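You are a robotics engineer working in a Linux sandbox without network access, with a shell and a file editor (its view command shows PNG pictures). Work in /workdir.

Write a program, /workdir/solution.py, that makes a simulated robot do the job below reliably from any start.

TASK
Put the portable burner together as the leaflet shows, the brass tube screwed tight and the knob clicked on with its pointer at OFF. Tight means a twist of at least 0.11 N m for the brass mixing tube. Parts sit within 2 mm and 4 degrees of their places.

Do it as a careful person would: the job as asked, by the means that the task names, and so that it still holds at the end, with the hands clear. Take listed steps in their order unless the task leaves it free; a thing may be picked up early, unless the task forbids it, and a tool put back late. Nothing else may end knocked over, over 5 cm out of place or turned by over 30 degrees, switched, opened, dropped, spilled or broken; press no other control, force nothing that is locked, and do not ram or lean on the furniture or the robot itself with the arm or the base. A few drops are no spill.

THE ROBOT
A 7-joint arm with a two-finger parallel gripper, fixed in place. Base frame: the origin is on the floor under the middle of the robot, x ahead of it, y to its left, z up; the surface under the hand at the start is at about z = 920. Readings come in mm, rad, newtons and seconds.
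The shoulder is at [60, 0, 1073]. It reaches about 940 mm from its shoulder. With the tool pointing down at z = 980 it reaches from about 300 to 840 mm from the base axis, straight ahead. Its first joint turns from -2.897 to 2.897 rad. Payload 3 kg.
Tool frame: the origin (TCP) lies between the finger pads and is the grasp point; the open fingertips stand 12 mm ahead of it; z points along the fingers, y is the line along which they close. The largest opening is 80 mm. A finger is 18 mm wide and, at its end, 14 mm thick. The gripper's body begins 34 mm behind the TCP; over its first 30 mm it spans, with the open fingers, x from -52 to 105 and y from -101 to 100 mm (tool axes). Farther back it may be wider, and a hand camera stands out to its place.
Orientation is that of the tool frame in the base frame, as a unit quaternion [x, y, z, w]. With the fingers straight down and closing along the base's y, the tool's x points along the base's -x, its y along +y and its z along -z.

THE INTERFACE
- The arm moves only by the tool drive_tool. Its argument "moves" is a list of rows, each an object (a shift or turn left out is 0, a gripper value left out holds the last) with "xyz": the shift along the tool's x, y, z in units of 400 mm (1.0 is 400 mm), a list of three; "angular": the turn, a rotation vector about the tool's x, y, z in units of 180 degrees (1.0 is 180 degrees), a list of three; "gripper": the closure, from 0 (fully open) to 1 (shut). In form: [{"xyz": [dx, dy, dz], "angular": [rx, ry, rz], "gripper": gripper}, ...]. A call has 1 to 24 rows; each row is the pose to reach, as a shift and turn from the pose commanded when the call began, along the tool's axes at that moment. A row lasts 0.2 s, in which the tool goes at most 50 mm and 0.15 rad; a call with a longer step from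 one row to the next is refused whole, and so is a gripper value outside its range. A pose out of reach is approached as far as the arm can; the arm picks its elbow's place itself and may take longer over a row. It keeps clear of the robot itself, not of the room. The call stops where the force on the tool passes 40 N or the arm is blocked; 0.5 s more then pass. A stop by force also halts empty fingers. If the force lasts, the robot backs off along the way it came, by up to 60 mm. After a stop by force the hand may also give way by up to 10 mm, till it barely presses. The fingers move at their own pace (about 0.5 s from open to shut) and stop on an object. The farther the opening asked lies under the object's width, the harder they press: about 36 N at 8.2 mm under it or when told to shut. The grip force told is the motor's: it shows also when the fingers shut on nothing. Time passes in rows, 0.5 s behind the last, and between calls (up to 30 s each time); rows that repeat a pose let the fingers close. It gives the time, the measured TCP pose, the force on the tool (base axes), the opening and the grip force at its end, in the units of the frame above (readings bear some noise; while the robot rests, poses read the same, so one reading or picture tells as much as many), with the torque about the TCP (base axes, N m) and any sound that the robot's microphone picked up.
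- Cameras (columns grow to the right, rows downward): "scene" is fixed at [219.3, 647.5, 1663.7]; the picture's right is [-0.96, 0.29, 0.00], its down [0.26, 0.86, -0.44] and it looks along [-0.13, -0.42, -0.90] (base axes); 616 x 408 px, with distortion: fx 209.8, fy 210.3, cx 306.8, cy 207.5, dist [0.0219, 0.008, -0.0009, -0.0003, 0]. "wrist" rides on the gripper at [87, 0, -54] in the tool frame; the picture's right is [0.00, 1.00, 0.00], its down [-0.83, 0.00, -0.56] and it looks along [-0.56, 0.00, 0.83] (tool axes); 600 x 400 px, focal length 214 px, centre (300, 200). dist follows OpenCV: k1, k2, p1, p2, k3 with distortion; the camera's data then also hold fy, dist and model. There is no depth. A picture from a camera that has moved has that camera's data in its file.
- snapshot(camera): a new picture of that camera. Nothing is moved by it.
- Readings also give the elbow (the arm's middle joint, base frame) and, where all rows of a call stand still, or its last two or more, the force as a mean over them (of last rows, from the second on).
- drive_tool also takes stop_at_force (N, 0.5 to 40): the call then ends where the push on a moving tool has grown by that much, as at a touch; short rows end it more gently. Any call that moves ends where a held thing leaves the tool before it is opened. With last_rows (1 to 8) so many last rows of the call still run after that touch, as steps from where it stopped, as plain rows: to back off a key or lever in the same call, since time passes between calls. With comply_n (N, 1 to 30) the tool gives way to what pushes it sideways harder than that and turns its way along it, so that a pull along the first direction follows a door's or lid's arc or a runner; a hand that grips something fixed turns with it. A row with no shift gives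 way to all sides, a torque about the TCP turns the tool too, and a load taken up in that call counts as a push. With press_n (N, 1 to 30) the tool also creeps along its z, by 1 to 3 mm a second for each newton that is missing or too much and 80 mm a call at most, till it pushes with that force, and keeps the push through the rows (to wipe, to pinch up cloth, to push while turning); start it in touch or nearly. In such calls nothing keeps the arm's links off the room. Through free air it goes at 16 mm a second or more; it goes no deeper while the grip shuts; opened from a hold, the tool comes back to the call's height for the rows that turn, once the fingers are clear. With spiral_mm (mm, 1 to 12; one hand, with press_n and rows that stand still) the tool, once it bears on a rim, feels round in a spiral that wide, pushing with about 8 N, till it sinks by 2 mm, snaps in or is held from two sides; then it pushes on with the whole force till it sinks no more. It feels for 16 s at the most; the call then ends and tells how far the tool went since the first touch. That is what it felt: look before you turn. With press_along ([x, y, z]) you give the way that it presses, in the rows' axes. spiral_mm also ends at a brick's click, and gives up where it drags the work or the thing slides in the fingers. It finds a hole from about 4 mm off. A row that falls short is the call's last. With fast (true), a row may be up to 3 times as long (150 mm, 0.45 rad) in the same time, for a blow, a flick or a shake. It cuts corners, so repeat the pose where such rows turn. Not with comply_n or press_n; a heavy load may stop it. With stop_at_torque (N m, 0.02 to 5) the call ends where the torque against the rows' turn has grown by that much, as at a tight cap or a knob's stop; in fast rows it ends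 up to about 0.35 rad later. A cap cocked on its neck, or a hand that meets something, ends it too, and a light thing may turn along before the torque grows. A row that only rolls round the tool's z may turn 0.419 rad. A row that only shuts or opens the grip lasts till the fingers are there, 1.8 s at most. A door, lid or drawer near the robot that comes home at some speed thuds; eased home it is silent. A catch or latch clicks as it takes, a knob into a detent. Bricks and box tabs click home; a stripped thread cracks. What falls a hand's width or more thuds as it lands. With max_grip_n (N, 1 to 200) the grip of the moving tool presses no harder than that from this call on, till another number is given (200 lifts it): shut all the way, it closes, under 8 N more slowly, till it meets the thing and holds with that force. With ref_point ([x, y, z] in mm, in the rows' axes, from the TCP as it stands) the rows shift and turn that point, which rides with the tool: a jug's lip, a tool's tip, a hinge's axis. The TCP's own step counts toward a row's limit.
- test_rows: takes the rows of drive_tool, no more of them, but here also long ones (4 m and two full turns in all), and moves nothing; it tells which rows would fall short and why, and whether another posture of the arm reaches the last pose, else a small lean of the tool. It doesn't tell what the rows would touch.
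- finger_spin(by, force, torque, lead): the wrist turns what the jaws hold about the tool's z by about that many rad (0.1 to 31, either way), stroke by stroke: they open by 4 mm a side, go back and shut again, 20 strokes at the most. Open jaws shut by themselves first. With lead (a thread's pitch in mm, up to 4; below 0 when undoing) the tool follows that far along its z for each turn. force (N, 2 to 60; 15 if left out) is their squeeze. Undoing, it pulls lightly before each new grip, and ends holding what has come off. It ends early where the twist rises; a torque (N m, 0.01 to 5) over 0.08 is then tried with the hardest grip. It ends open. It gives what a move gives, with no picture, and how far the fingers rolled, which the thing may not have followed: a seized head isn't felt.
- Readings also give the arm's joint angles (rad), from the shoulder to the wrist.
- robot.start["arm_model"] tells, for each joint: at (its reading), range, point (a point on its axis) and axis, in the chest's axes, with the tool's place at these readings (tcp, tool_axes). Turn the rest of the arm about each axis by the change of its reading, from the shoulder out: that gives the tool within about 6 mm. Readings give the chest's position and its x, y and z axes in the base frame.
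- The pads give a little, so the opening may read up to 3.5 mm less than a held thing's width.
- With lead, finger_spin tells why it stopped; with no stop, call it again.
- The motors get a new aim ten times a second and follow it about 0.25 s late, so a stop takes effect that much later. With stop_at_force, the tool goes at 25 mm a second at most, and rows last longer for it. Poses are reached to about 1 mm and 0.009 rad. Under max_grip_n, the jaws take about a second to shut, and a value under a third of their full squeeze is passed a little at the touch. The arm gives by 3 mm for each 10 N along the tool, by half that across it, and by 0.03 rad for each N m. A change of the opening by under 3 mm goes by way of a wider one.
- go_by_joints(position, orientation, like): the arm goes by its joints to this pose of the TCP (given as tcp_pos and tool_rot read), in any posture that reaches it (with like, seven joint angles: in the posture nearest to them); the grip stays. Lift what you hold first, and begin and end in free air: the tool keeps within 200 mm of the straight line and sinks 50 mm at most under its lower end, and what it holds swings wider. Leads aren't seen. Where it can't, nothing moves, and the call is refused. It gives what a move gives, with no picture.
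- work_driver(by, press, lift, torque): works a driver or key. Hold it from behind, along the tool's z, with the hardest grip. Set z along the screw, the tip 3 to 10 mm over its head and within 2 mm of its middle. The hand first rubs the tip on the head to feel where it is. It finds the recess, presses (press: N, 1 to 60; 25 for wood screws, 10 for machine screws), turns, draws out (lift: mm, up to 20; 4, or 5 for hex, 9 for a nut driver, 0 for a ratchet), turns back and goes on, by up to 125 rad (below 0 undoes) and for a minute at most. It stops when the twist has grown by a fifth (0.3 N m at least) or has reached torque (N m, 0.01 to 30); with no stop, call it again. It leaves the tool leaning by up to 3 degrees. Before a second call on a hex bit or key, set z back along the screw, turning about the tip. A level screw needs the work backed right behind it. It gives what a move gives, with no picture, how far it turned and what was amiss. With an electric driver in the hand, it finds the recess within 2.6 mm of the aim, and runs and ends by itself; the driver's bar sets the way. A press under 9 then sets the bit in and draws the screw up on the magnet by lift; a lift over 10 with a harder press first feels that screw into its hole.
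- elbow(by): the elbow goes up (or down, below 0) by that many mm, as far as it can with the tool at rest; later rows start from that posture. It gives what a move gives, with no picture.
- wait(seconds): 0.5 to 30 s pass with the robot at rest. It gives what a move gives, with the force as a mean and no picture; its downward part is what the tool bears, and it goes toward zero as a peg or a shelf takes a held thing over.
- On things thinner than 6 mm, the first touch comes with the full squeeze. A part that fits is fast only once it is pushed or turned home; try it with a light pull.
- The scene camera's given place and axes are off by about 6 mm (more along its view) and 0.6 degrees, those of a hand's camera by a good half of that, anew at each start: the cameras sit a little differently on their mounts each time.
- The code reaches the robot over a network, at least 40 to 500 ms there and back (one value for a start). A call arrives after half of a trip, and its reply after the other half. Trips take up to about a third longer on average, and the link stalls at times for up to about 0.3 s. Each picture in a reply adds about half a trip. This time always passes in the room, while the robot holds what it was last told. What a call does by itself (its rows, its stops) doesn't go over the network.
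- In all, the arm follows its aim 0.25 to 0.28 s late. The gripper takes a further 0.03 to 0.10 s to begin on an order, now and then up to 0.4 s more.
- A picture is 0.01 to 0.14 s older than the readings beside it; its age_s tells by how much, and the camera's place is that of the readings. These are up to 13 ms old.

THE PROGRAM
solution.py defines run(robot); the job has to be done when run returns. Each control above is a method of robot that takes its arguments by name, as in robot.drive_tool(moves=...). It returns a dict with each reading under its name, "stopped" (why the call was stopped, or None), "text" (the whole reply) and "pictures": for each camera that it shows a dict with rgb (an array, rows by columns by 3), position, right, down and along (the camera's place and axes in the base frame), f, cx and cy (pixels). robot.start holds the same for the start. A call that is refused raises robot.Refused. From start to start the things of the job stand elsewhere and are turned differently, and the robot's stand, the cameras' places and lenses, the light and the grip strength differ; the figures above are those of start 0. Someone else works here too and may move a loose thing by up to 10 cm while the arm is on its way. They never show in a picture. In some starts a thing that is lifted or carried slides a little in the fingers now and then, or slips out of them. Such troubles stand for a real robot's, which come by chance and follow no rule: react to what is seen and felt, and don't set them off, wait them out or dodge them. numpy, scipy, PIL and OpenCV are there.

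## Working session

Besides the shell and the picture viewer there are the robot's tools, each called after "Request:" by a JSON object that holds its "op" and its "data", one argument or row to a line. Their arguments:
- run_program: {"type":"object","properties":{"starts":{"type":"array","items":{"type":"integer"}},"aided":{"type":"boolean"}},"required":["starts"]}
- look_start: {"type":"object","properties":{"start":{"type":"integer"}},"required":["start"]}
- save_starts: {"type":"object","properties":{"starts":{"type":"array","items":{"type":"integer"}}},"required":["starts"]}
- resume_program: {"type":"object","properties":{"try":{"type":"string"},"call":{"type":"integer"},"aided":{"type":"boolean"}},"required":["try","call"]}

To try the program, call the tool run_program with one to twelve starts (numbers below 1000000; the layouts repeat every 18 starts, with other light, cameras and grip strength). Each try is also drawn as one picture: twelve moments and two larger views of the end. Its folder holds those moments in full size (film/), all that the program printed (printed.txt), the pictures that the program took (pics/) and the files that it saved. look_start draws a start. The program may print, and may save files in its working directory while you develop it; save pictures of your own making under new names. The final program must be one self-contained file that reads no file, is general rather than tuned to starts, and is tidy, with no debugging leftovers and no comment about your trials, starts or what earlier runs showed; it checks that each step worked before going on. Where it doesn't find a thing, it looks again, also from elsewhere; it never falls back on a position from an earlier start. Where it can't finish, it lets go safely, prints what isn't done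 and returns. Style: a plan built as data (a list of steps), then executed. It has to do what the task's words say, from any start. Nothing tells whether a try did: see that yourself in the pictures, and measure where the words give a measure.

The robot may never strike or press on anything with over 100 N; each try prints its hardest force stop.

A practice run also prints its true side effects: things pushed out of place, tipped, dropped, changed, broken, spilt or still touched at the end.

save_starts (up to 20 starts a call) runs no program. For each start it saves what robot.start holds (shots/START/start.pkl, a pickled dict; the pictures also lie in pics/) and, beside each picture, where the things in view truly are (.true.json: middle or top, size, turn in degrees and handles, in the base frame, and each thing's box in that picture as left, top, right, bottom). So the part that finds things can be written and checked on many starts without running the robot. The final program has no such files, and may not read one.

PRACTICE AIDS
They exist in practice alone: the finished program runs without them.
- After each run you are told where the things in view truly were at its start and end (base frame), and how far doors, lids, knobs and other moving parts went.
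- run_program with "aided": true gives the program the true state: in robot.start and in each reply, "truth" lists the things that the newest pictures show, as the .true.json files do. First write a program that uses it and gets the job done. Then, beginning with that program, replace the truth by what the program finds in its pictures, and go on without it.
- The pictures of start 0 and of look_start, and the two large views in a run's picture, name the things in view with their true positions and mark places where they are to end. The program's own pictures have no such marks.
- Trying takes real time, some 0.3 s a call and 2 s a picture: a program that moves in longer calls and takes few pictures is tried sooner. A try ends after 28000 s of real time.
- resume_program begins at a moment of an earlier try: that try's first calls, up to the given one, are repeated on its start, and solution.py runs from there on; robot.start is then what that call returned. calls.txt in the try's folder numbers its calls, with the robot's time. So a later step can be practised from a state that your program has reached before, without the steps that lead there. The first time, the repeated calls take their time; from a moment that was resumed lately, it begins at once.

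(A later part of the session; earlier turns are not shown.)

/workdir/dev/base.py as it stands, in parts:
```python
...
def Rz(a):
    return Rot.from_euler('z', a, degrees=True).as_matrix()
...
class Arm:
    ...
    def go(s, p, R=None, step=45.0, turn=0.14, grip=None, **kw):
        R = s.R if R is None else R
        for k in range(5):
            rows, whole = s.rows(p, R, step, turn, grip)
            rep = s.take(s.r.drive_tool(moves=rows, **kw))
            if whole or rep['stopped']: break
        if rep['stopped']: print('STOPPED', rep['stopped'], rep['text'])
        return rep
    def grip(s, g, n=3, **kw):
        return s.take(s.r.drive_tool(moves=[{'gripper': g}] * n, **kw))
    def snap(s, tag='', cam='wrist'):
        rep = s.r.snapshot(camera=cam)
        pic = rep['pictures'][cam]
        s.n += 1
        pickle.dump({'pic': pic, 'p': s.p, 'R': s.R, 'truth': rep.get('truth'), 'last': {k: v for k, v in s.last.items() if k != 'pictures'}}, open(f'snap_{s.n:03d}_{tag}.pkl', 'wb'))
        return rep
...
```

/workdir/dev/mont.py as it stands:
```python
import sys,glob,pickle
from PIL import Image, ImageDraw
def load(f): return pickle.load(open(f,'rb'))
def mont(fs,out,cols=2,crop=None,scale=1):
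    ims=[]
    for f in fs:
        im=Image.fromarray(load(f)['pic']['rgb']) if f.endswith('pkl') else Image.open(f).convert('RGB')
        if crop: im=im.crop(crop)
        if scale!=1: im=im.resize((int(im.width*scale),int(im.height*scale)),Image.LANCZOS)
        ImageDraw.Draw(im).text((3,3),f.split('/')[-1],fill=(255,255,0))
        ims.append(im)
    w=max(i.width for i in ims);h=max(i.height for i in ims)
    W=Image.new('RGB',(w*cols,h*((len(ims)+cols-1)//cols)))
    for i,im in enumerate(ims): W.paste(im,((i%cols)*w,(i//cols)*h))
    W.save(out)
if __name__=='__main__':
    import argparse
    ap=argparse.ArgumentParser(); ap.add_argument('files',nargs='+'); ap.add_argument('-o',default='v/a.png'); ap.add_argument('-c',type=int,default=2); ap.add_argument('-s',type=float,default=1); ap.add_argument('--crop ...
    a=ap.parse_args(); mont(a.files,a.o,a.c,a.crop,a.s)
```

View /workdir/v/a.png

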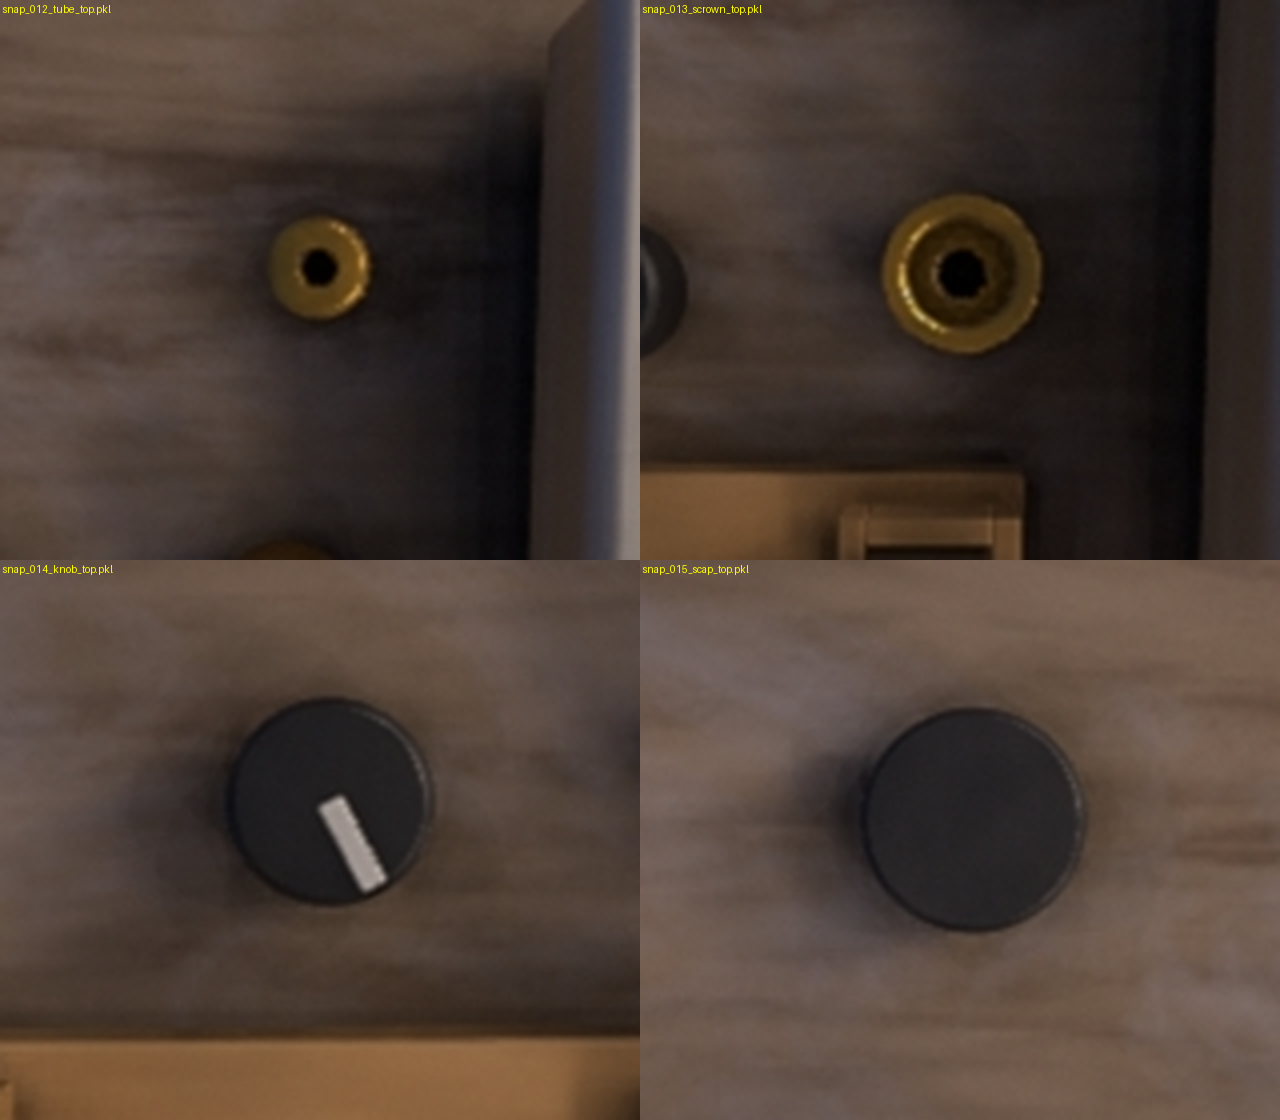

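View /workdir/v/b.png

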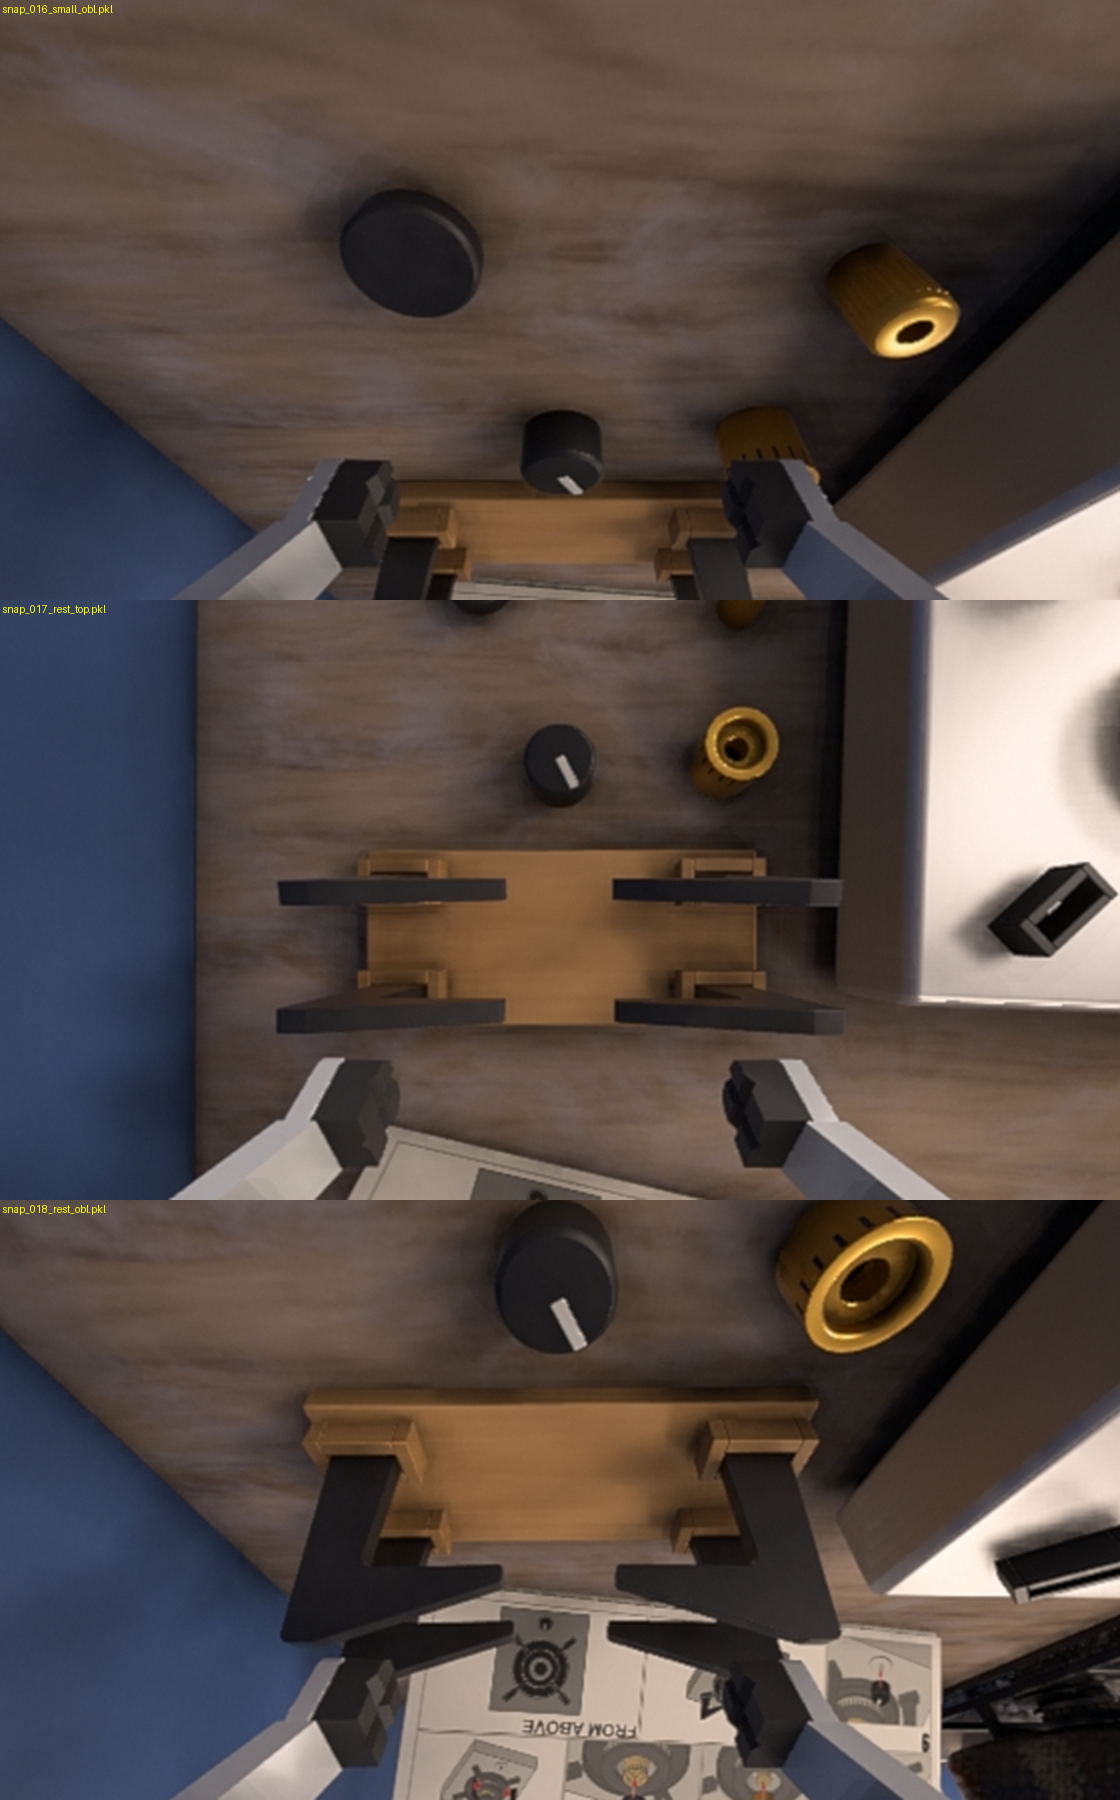

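```bash
cd /workdir; cat > dev/ba.py <<'EOF'
import sys,glob,pickle,cv2,numpy as np
from scipy.optimize import least_squares
from scipy.spatial.transform import Rotation as Rot
def load(f): return pickle.load(open(f,'rb'))
def cam(d,x):
    p=d['pic']; A=np.stack([p['right'],p['down'],p['along']],1); U,_,V=np.linalg.svd(A); A=U@V
    return p['position']+A@x[:3], A@Rot.from_rotvec(x[3:6]/100).as_matrix(), p['f']*(1+(x[6] if len(x)>6 else 0)/100)
def calib(fs,nf=6):
    D=[load(f) for f in fs]; D=[d for d in D if d['pic']['rgb'].shape[1]==600]
    sift=cv2.SIFT_create(contrastThreshold=0.008)
    K=[]
    # rectify to planes
    M=[]
    for z in (920,):
        F=[]
        for d in D:
            c,A,f=cam(d,np.zeros(6)); s=0.7
            o=c+A[:,2]*(z-c[2])/A[2,2]
            g=(np.arange(900)-450)*s
            X,Y=np.meshgrid(o[0]+g,o[1]+g); P=np.stack([X,Y,X*0+z],-1)-c; q=P@A
            u=(300+f*q[...,0]/np.maximum(q[...,2],1)).astype('f4'); v=(200+f*q[...,1]/np.maximum(q[...,2],1)).astype('f4')
            gray=cv2.cvtColor(d['pic']['rgb'],cv2.COLOR_RGB2GRAY)
            im=cv2.remap(gray,u,v,cv2.INTER_CUBIC)
            m=((u>5)&(u<595)&(v>5)&((v<255)|((abs(u-300)<65)&(v<370)))&(q[...,2]>10)&(q[...,2]<400)).astype('u1')
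            kp,de=sift.detectAndCompute(im,m)
            xy=np.array([k.pt for k in kp],'f4')
            uv=np.stack([cv2.remap(u,xy[:,:1],xy[:,1:],cv2.INTER_LINEAR)[:,0],cv2.remap(v,xy[:,:1],xy[:,1:],cv2.INTER_LINEAR)[:,0]],1)
            F.append((uv,de,o[:2]+(xy-450)*s))
        for i in range(len(D)):
            for j in range(i):
                for a,b in cv2.BFMatcher().knnMatch(F[i][1],F[j][1],k=2):
                    if a.distance<0.7*b.distance and np.linalg.norm(F[i][2][a.queryIdx]-F[j][2][a.trainIdx])<20:
                        M.append((i,j,*F[i][0][a.queryIdx],*F[j][0][a.trainIdx]))
    M=np.array(M); print(len(M))
    I=M[:,0].astype(int);J=M[:,1].astype(int)
    def res(x):
        C=[cam(d,x) for d in D]; c=np.array([k[0] for k in C]);A=np.array([k[1] for k in C]);f=C[0][2]
        def hit(I,uv):
            r=np.einsum('nij,nj->ni',A[I],np.c_[(uv-[299.5,199.5])/f,np.ones(len(I))]); return c[I]+r*((920-c[I][:,2])/r[:,2])[:,None]
        return (hit(I,M[:,2:4])-hit(J,M[:,4:6]))[:,:2].ravel()
    x=np.zeros(nf)
    for sc in (3,1,.4): x=least_squares(res,x,loss='cauchy',f_scale=sc).x
    r=np.linalg.norm(res(x).reshape(-1,2),axis=1); print(x.round(3),np.percentile(r,[25,50,75]),np.median(np.linalg.norm(res(x*0).reshape(-1,2),axis=1)))
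    return x
if __name__=='__main__':
    fs=sorted(glob.glob(sys.argv[1]+'/snap*.pkl'))
    calib(fs,6);calib(fs,7)
    for f in fs[:5]:
        d=load(f);p=d['pic'];print(d['R'].T@(p['position']-d['p']),(d['R'].T@p['along']).round(4),p['age_s'])
EOF
python3 dev/ba.py runs/004_start1
cat > dev/e3.py <<'EOF'
def run(robot):
    a = Arm(robot)
    sc = robot.start['pictures']['scene']
    print(sc['position'], sc['along'], sc['right'])
    for g in (0.3, 0.6, 0.9, 1.0):
        rep = a.grip(g); print(g, rep['finger_gap'], rep['grip_force']); a.snap(f'g{g}')
    a.grip(0)
    p = np.array(sc['position']) + np.array(sc['along']) * 330
    print(p)
    a.go([450, 100, 1300])
    z = -np.array(sc['down']); 
    al = np.array(sc['along']); 
    z = np.array(sc['down']); y = np.array(sc['right']); x = np.cross(y, z)
    R0 = np.stack([x, y, z], 1); U, _, V = np.linalg.svd(R0); R0 = U @ V
    p = p + z * 70
    for k in (0, 90, 180):
        R = R0 @ Rz(-k)
        rows, _ = a.rows(p, R)
        print(robot.test_rows(moves=rows)['text'])
        rep = a.go(p, R); print(rep['text'])
        a.snap(f'body{k}', 'scene')
EOF
cat dev/base.py dev/e3.py > solution.py
```

```text
2867
[ 3.790e-01  1.954e+00 -3.100e-01  6.000e-02 -3.610e-01  1.000e-03] [0.30601896 0.54496112 0.89480981] 1.1837914601889006
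2867
[ 4.590e-01  1.961e+00 -6.720e-01  1.160e-01 -3.820e-01 -1.000e-03
  2.190e-01] [0.31404162 0.5410655  0.88846969] 1.1837914601889006
[ 86.41008167  -0.2        -54.16177422] [-5.622e-01  3.000e-04  8.270e-01] 0.111
[ 86.5398413   -0.2        -52.81435285] [-0.5641  0.0009  0.8257] 0.122
[ 86.71896601  -0.4        -53.78281263] [-0.564   0.0011  0.8258] 0.125
[ 8.64436400e+01 -8.63040689e-02 -5.35531479e+01] [-0.5631 -0.0024  0.8263] 0.134
[ 86.34221467  -0.246379   -53.85834442] [-5.622e-01 -7.000e-04  8.270e-01] 0.139
```

Request:
{"op": "run_program", "data": {
  "starts": [1]
}}

```text
start 1: the program ran to its end; ended at 28 s after 19 calls; force stops 0; side effects: none; picture: runs/005_start1/film.png
truly, at the start (base frame, mm): portable burner case middle [438.0, 34.0, 957.0], turned -92.0 degrees; drip ring middle [419.0, 264.0, 928.0], turned -80.0 degrees; large burner crown middle [428.0, 441.0, 932.0], turned 70.0 degrees; cap ring middle [431.0, 574.0, 927.0], turned 6.0 degrees; small burner crown middle [446.0, -144.0, 934.0], turned 121.0 degrees; small burner cap middle [351.0, -272.0, 927.0], turned -118.0 degrees; wok support finger middle [511.0, -173.0, 974.0], turned 90.0 degrees; wok support finger middle [565.0, -173.0, 974.0], turned 90.0 degrees; wok support finger middle [511.0, -284.0, 974.0], turned -90.0 degrees; wok support finger middle [565.0, -284.0, 974.0], turned -90.0 degrees; brass mixing tube middle [361.0, -135.0, 934.0], turned 93.0 degrees; gas knob middle [451.0, -230.0, 931.0], turned -62.0 degrees; finger rest middle [538.0, -229.0, 932.0], turned -90.0 degrees; portable burner leaflet middle [779.0, -136.0, 1053.0], turned -103.0 degrees
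truly, at the end (base frame, mm): portable burner case middle [438.0, 36.0, 957.0], turned -92.0 degrees; drip ring middle [419.0, 264.0, 928.0], turned -80.0 degrees; large burner crown middle [428.0, 441.0, 932.0], turned 70.0 degrees; cap ring middle [431.0, 574.0, 927.0], turned 6.0 degrees; small burner cap middle [351.0, -272.0, 927.0], turned -118.0 degrees; wok support finger middle [511.0, -173.0, 974.0], turned 90.0 degrees; wok support finger middle [565.0, -173.0, 974.0], turned 90.0 degrees; wok support finger middle [511.0, -284.0, 974.0], turned -90.0 degrees; wok support finger middle [565.0, -284.0, 974.0], turned -90.0 degrees
n about the tool's z of: [3.84, -1.745]
chest position: [0.1, 0.1, 1072.9]
chest axes: [[1.0, 0.0, -0.0002], [0.0, 1.0, -0.0001], [0.0002, 0.0001, 1.0]]
every row is in reach
clock: 21.8
tcp_pos: [328.0, 438.3, 1349.3]
tool_rot: [0.76, 0.439, -0.239, -0.415]
wrist_force: [-0.5, 0.1, -0.3]
moment: [0.02, 0.0, 0.0]
finger_gap: 80.0
grip_force: 0.0
joint angles: [0.443, -0.01, 0.211, 1.569, 0.967, 1.906, -3.353]
elbow: [124.8, 50.3, 1389.4]
joints allow a turn about the tool's z of: [5.411, -0.175]
chest position: [-0.1, 0.0, 1072.9]
chest axes: [[1.0, 0.0, -0.0001], [0.0, 1.0, 0.0], [0.0001, 0.0, 1.0]]
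would fall short: row 12 (row 12: joint 2, 7 at its end (1 is at the shoulder); short by 1.0 mm and 0.07 rad; another posture of the arm reaches the last pose)
STOPPED stopped in row 12: the arm was blocked (upper arm on something outside); the commanded pose is now the measured one clock: 27.6
tcp_pos: [328.3, 437.6, 1350.4]
tool_rot: [0.265, 0.839, 0.111, -0.463]
wrist_force: [-0.9, 1.0, -0.2]
moment: [-0.01, -0.04, 0.0]
finger_gap: 80.0
grip_force: 0.0
joint angles: [0.04, 1.7, 2.529, 1.588, -0.867, 1.817, -3.648]
elbow: [382.5, 58.8, 1099.7]
out of reach, approached as far as the arm can: row 12 (row 12: joint 2, 7 at its end (1 is at the shoulder); short by 1.0 mm and 0.07 rad)
joints allow a turn about the tool's z of: [6.283, 0.0]
the upper arm leant on something, up to 83 N
chest position: [-0.4, 0.0, 1072.9]
chest axes: [[1.0, 0.0001, 0.0003], [-0.0001, 1.0, 0.0], [-0.0003, 0.0, 1.0]]
hardest press of base, trunk or arm so far: 42 N
stops so far: 1
stopped in row 12: the arm was blocked (upper arm on something outside); the commanded pose is now the measured one
clock: 27.6
tcp_pos: [328.3, 437.6, 1350.4]
tool_rot: [0.265, 0.839, 0.111, -0.463]
wrist_force: [-0.9, 1.0, -0.2]
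moment: [-0.01, -0.04, 0.0]
finger_gap: 80.0
grip_force: 0.0
joint angles: [0.04, 1.7, 2.529, 1.588, -0.867, 1.817, -3.648]
elbow: [382.5, 58.8, 1099.7]
out of reach, approached as far as the arm can: row 12 (row 12: joint 2, 7 at its end (1 is at the shoulder); short by 1.0 mm and 0.07 rad)
joints allow a turn about the tool's z of: [6.283, 0.0]
the upper arm leant on something, up to 83 N
chest position: [-0.4, 0.0, 1072.9]
chest axes: [[1.0, 0.0001, 0.0003], [-0.0001, 1.0, 0.0], [-0.0003, 0.0, 1.0]]
hardest press of base, trunk or arm so far: 42 N
stops so far: 1
stopped in row 12: the arm was blocked (upper arm on something outside); the commanded pose is now the measured one
```

```bash
cd /workdir; head -8 runs/005_start1/printed.txt; python3 dev/mont.py runs/005_start1/snap_00[1-4]*.pkl -o v/a.png --crop 150 220 450 400 -s 2;  python3 dev/mont.py runs/005_start1/snap_00[5-7]*.pkl -o v/b.png -s 1.2
```

```text
[ 222.7  498.5 1664. ] [ 0.4722 -0.2713 -0.8387] [-0.4982 -0.8671  0.    ]
0.3 56.3 0.0
0.6 32.1 0.0
0.9 8.0 0.1
1.0 0.2 25.9
[ 378.526  408.971 1387.229]
every row is in reach
clock: 17.9
```

View /workdir/v/a.png

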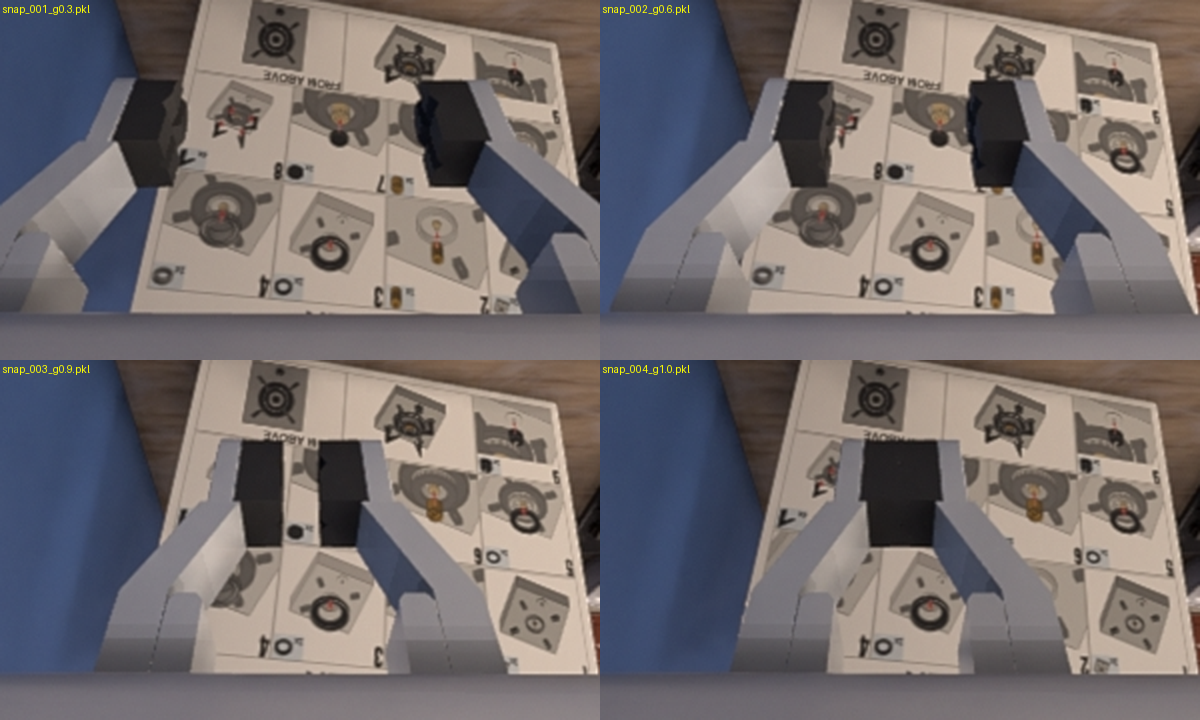

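View /workdir/v/b.png

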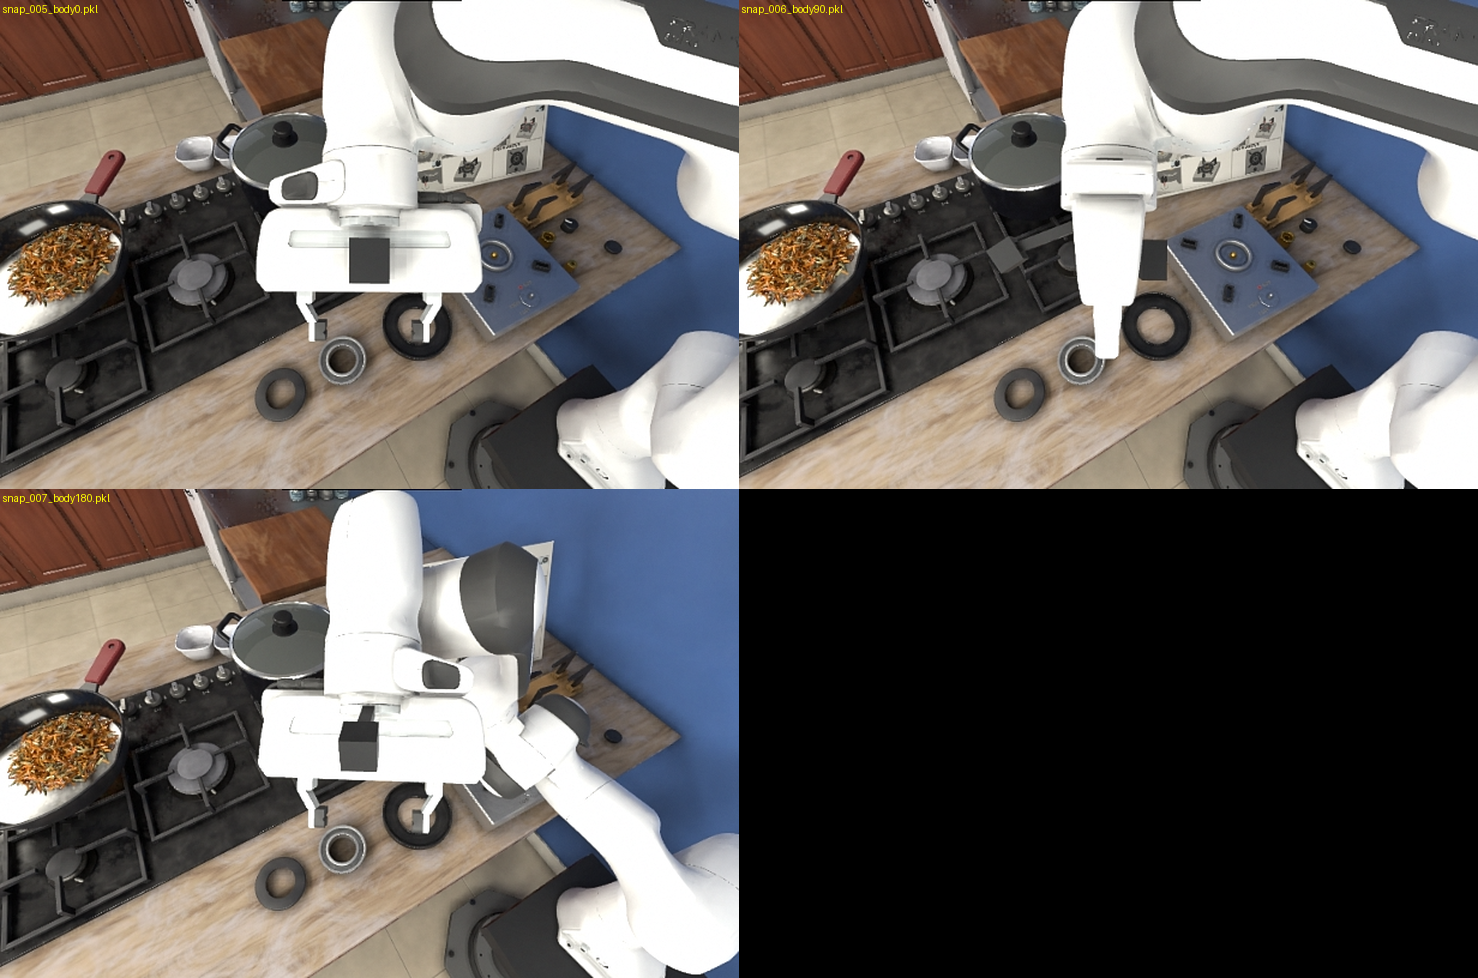

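View /workdir/v/wrist1.png

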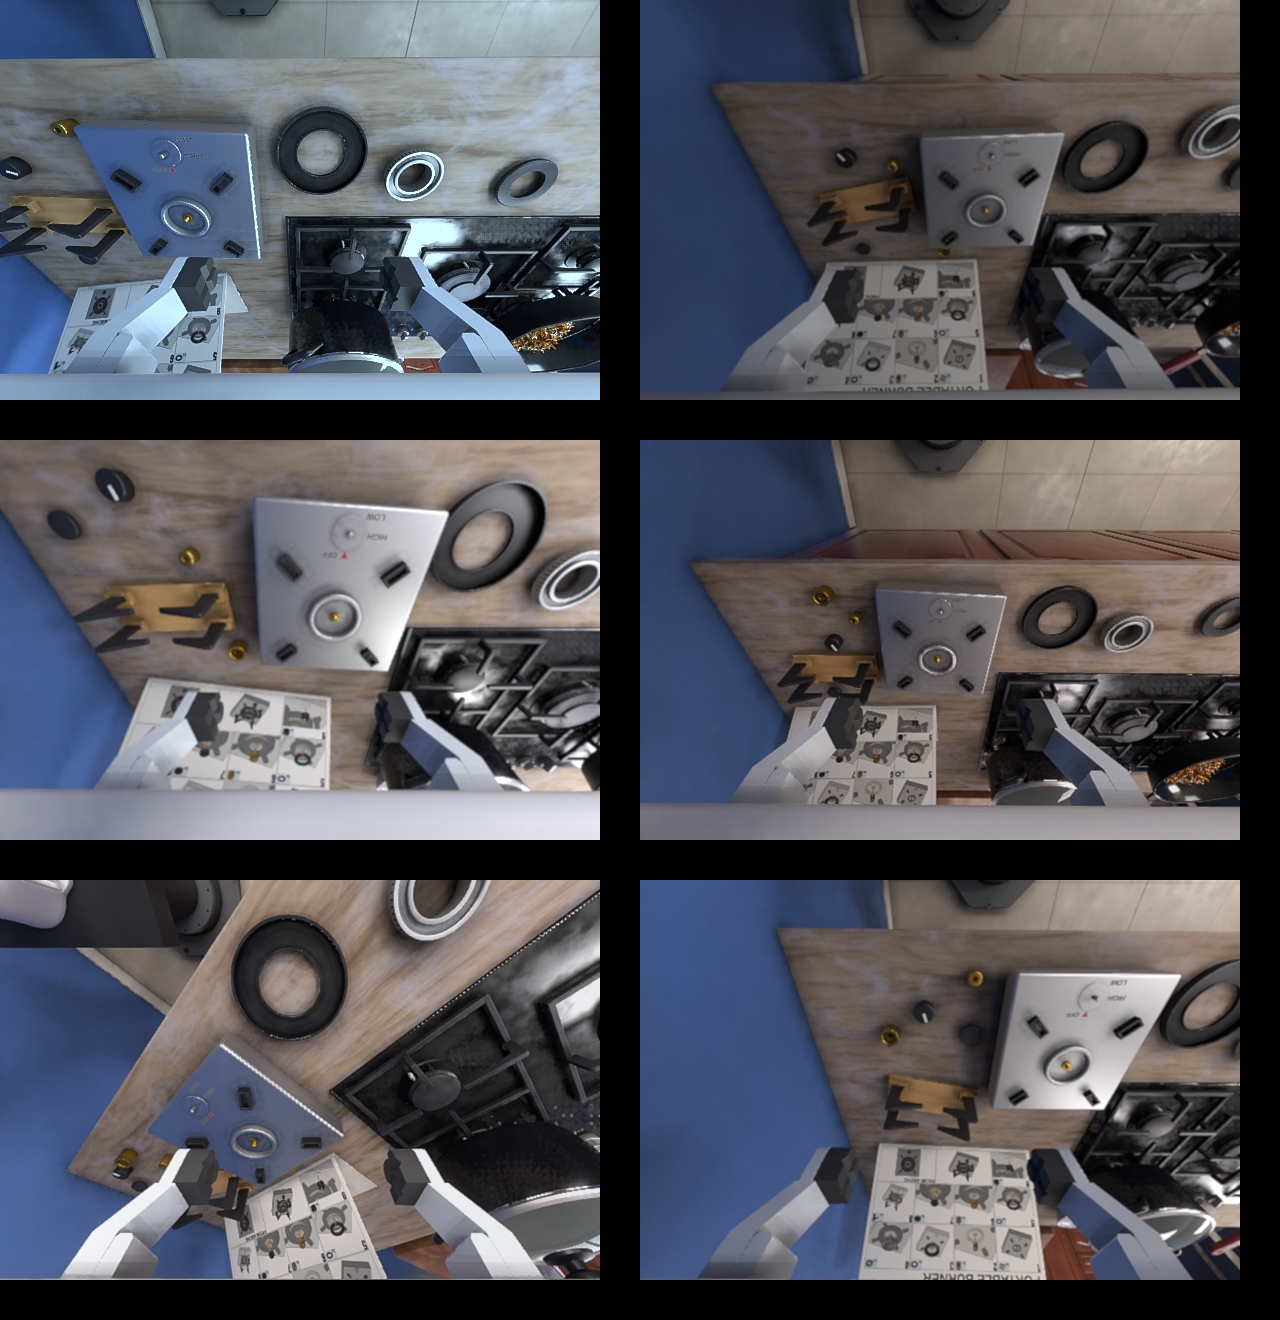

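View /workdir/v/wrist2.png

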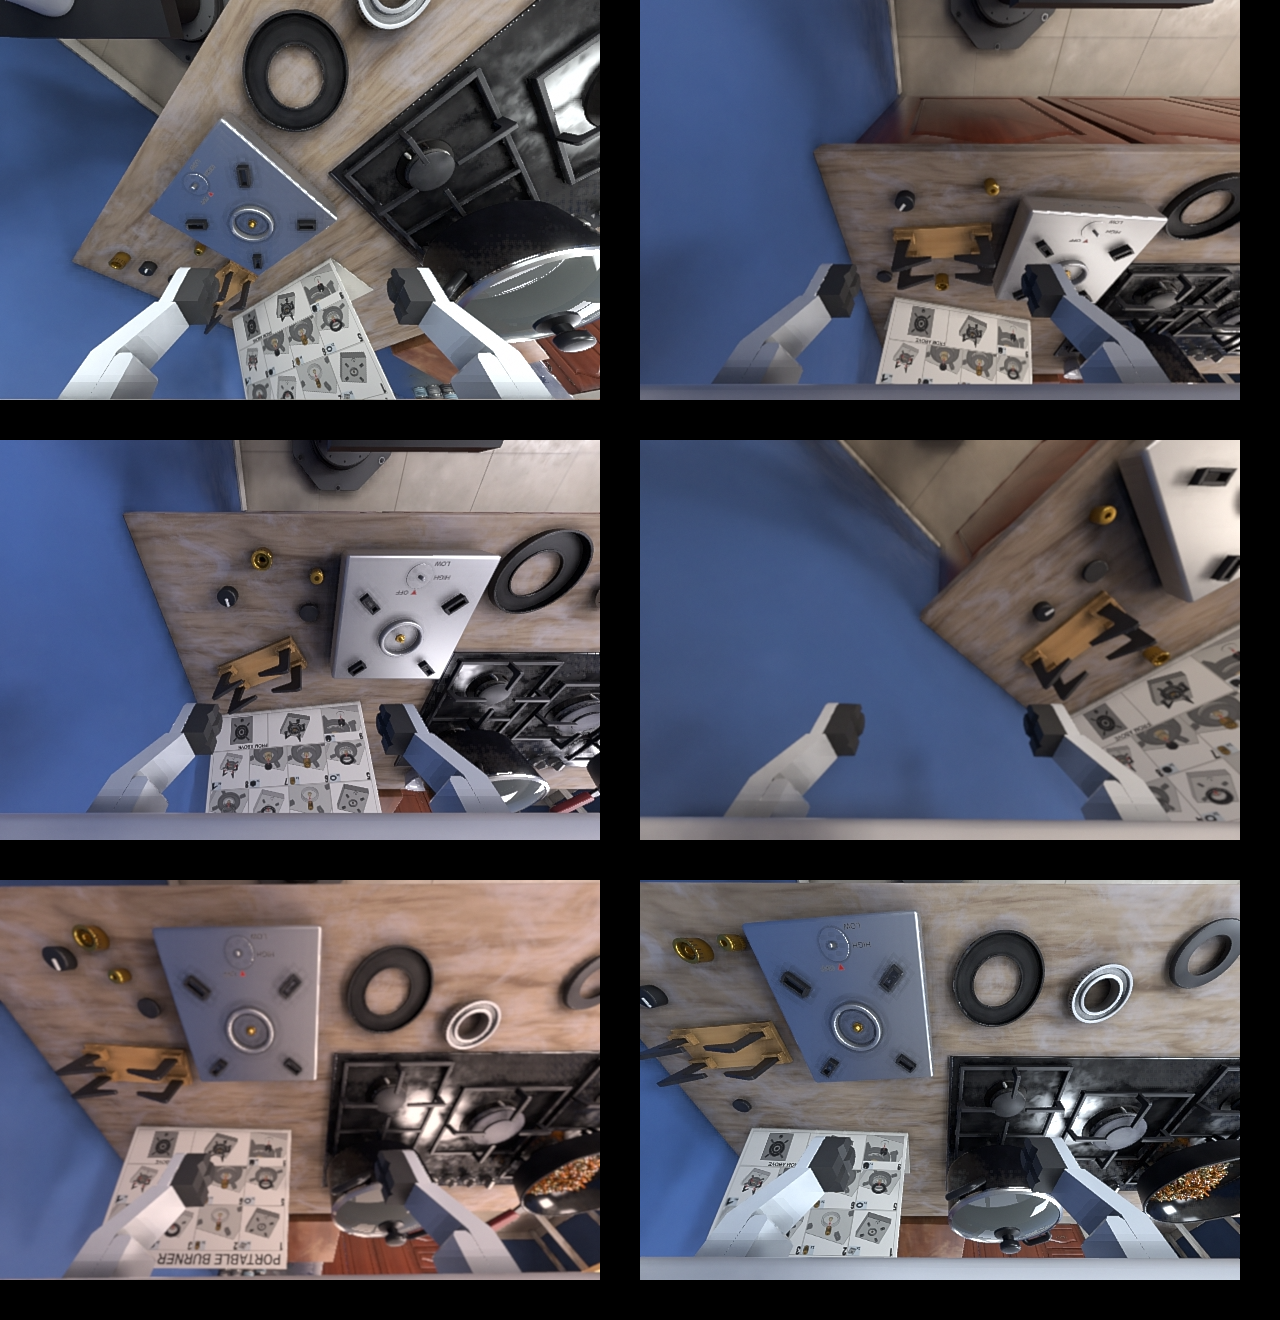

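```bash
cd /workdir; cat > dev/ortho.py <<'EOF'
import pickle,cv2,numpy as np,json
from PIL import Image
def proj(p,P):
    A=np.stack([p['right'],p['down'],p['along']],1); q=(P-p['position'])@A
    z=np.maximum(q[...,2],1); x=q[...,0]/z; y=q[...,1]/z
    if 'dist' in p:
        k1,k2,p1,p2,k3=p['dist']; r=x*x+y*y; g=1+k1*r+k2*r*r+k3*r**3
        x,y=x*g+2*p1*x*y+p2*(r+2*x*x),y*g+p1*(r+2*y*y)+2*p2*x*y
        x=np.where(r>4,1e3,x)
    return (p['cx']+p['f']*x).astype('f4'),(p['cy']+p.get('fy',p['f'])*y).astype('f4')
W=Image.new('RGB',(1500,1800))
for s in range(18):
    d=pickle.load(open(f'shots/{s}/start.pkl','rb')); p=d['pictures']['scene']
    X,Y=np.meshgrid(np.arange(300)*4.0-100,0) 
    Y,X=np.meshgrid(950-np.arange(500)*3.2,1000-np.arange(300)*3.7)
    Y,X=np.meshgrid(1000-np.arange(500)*3.6,1000-np.arange(300)*3.6)
    u,v=proj(p,np.stack([X,Y,X*0+920],-1))
    im=cv2.remap(p['rgb'],u,v,cv2.INTER_LINEAR)
    cv2.circle(im,(int(1000/3.6),int(940/3.6)),4,(255,0,0),-1); cv2.putText(im,str(s),(5,20),0,.7,(255,255,0),2)
    W.paste(Image.fromarray(im),((s%3)*500,(s//3)*300))
W.save('v/a.png')
EOF
python3 dev/ortho.py
```

```text
(no output)
```

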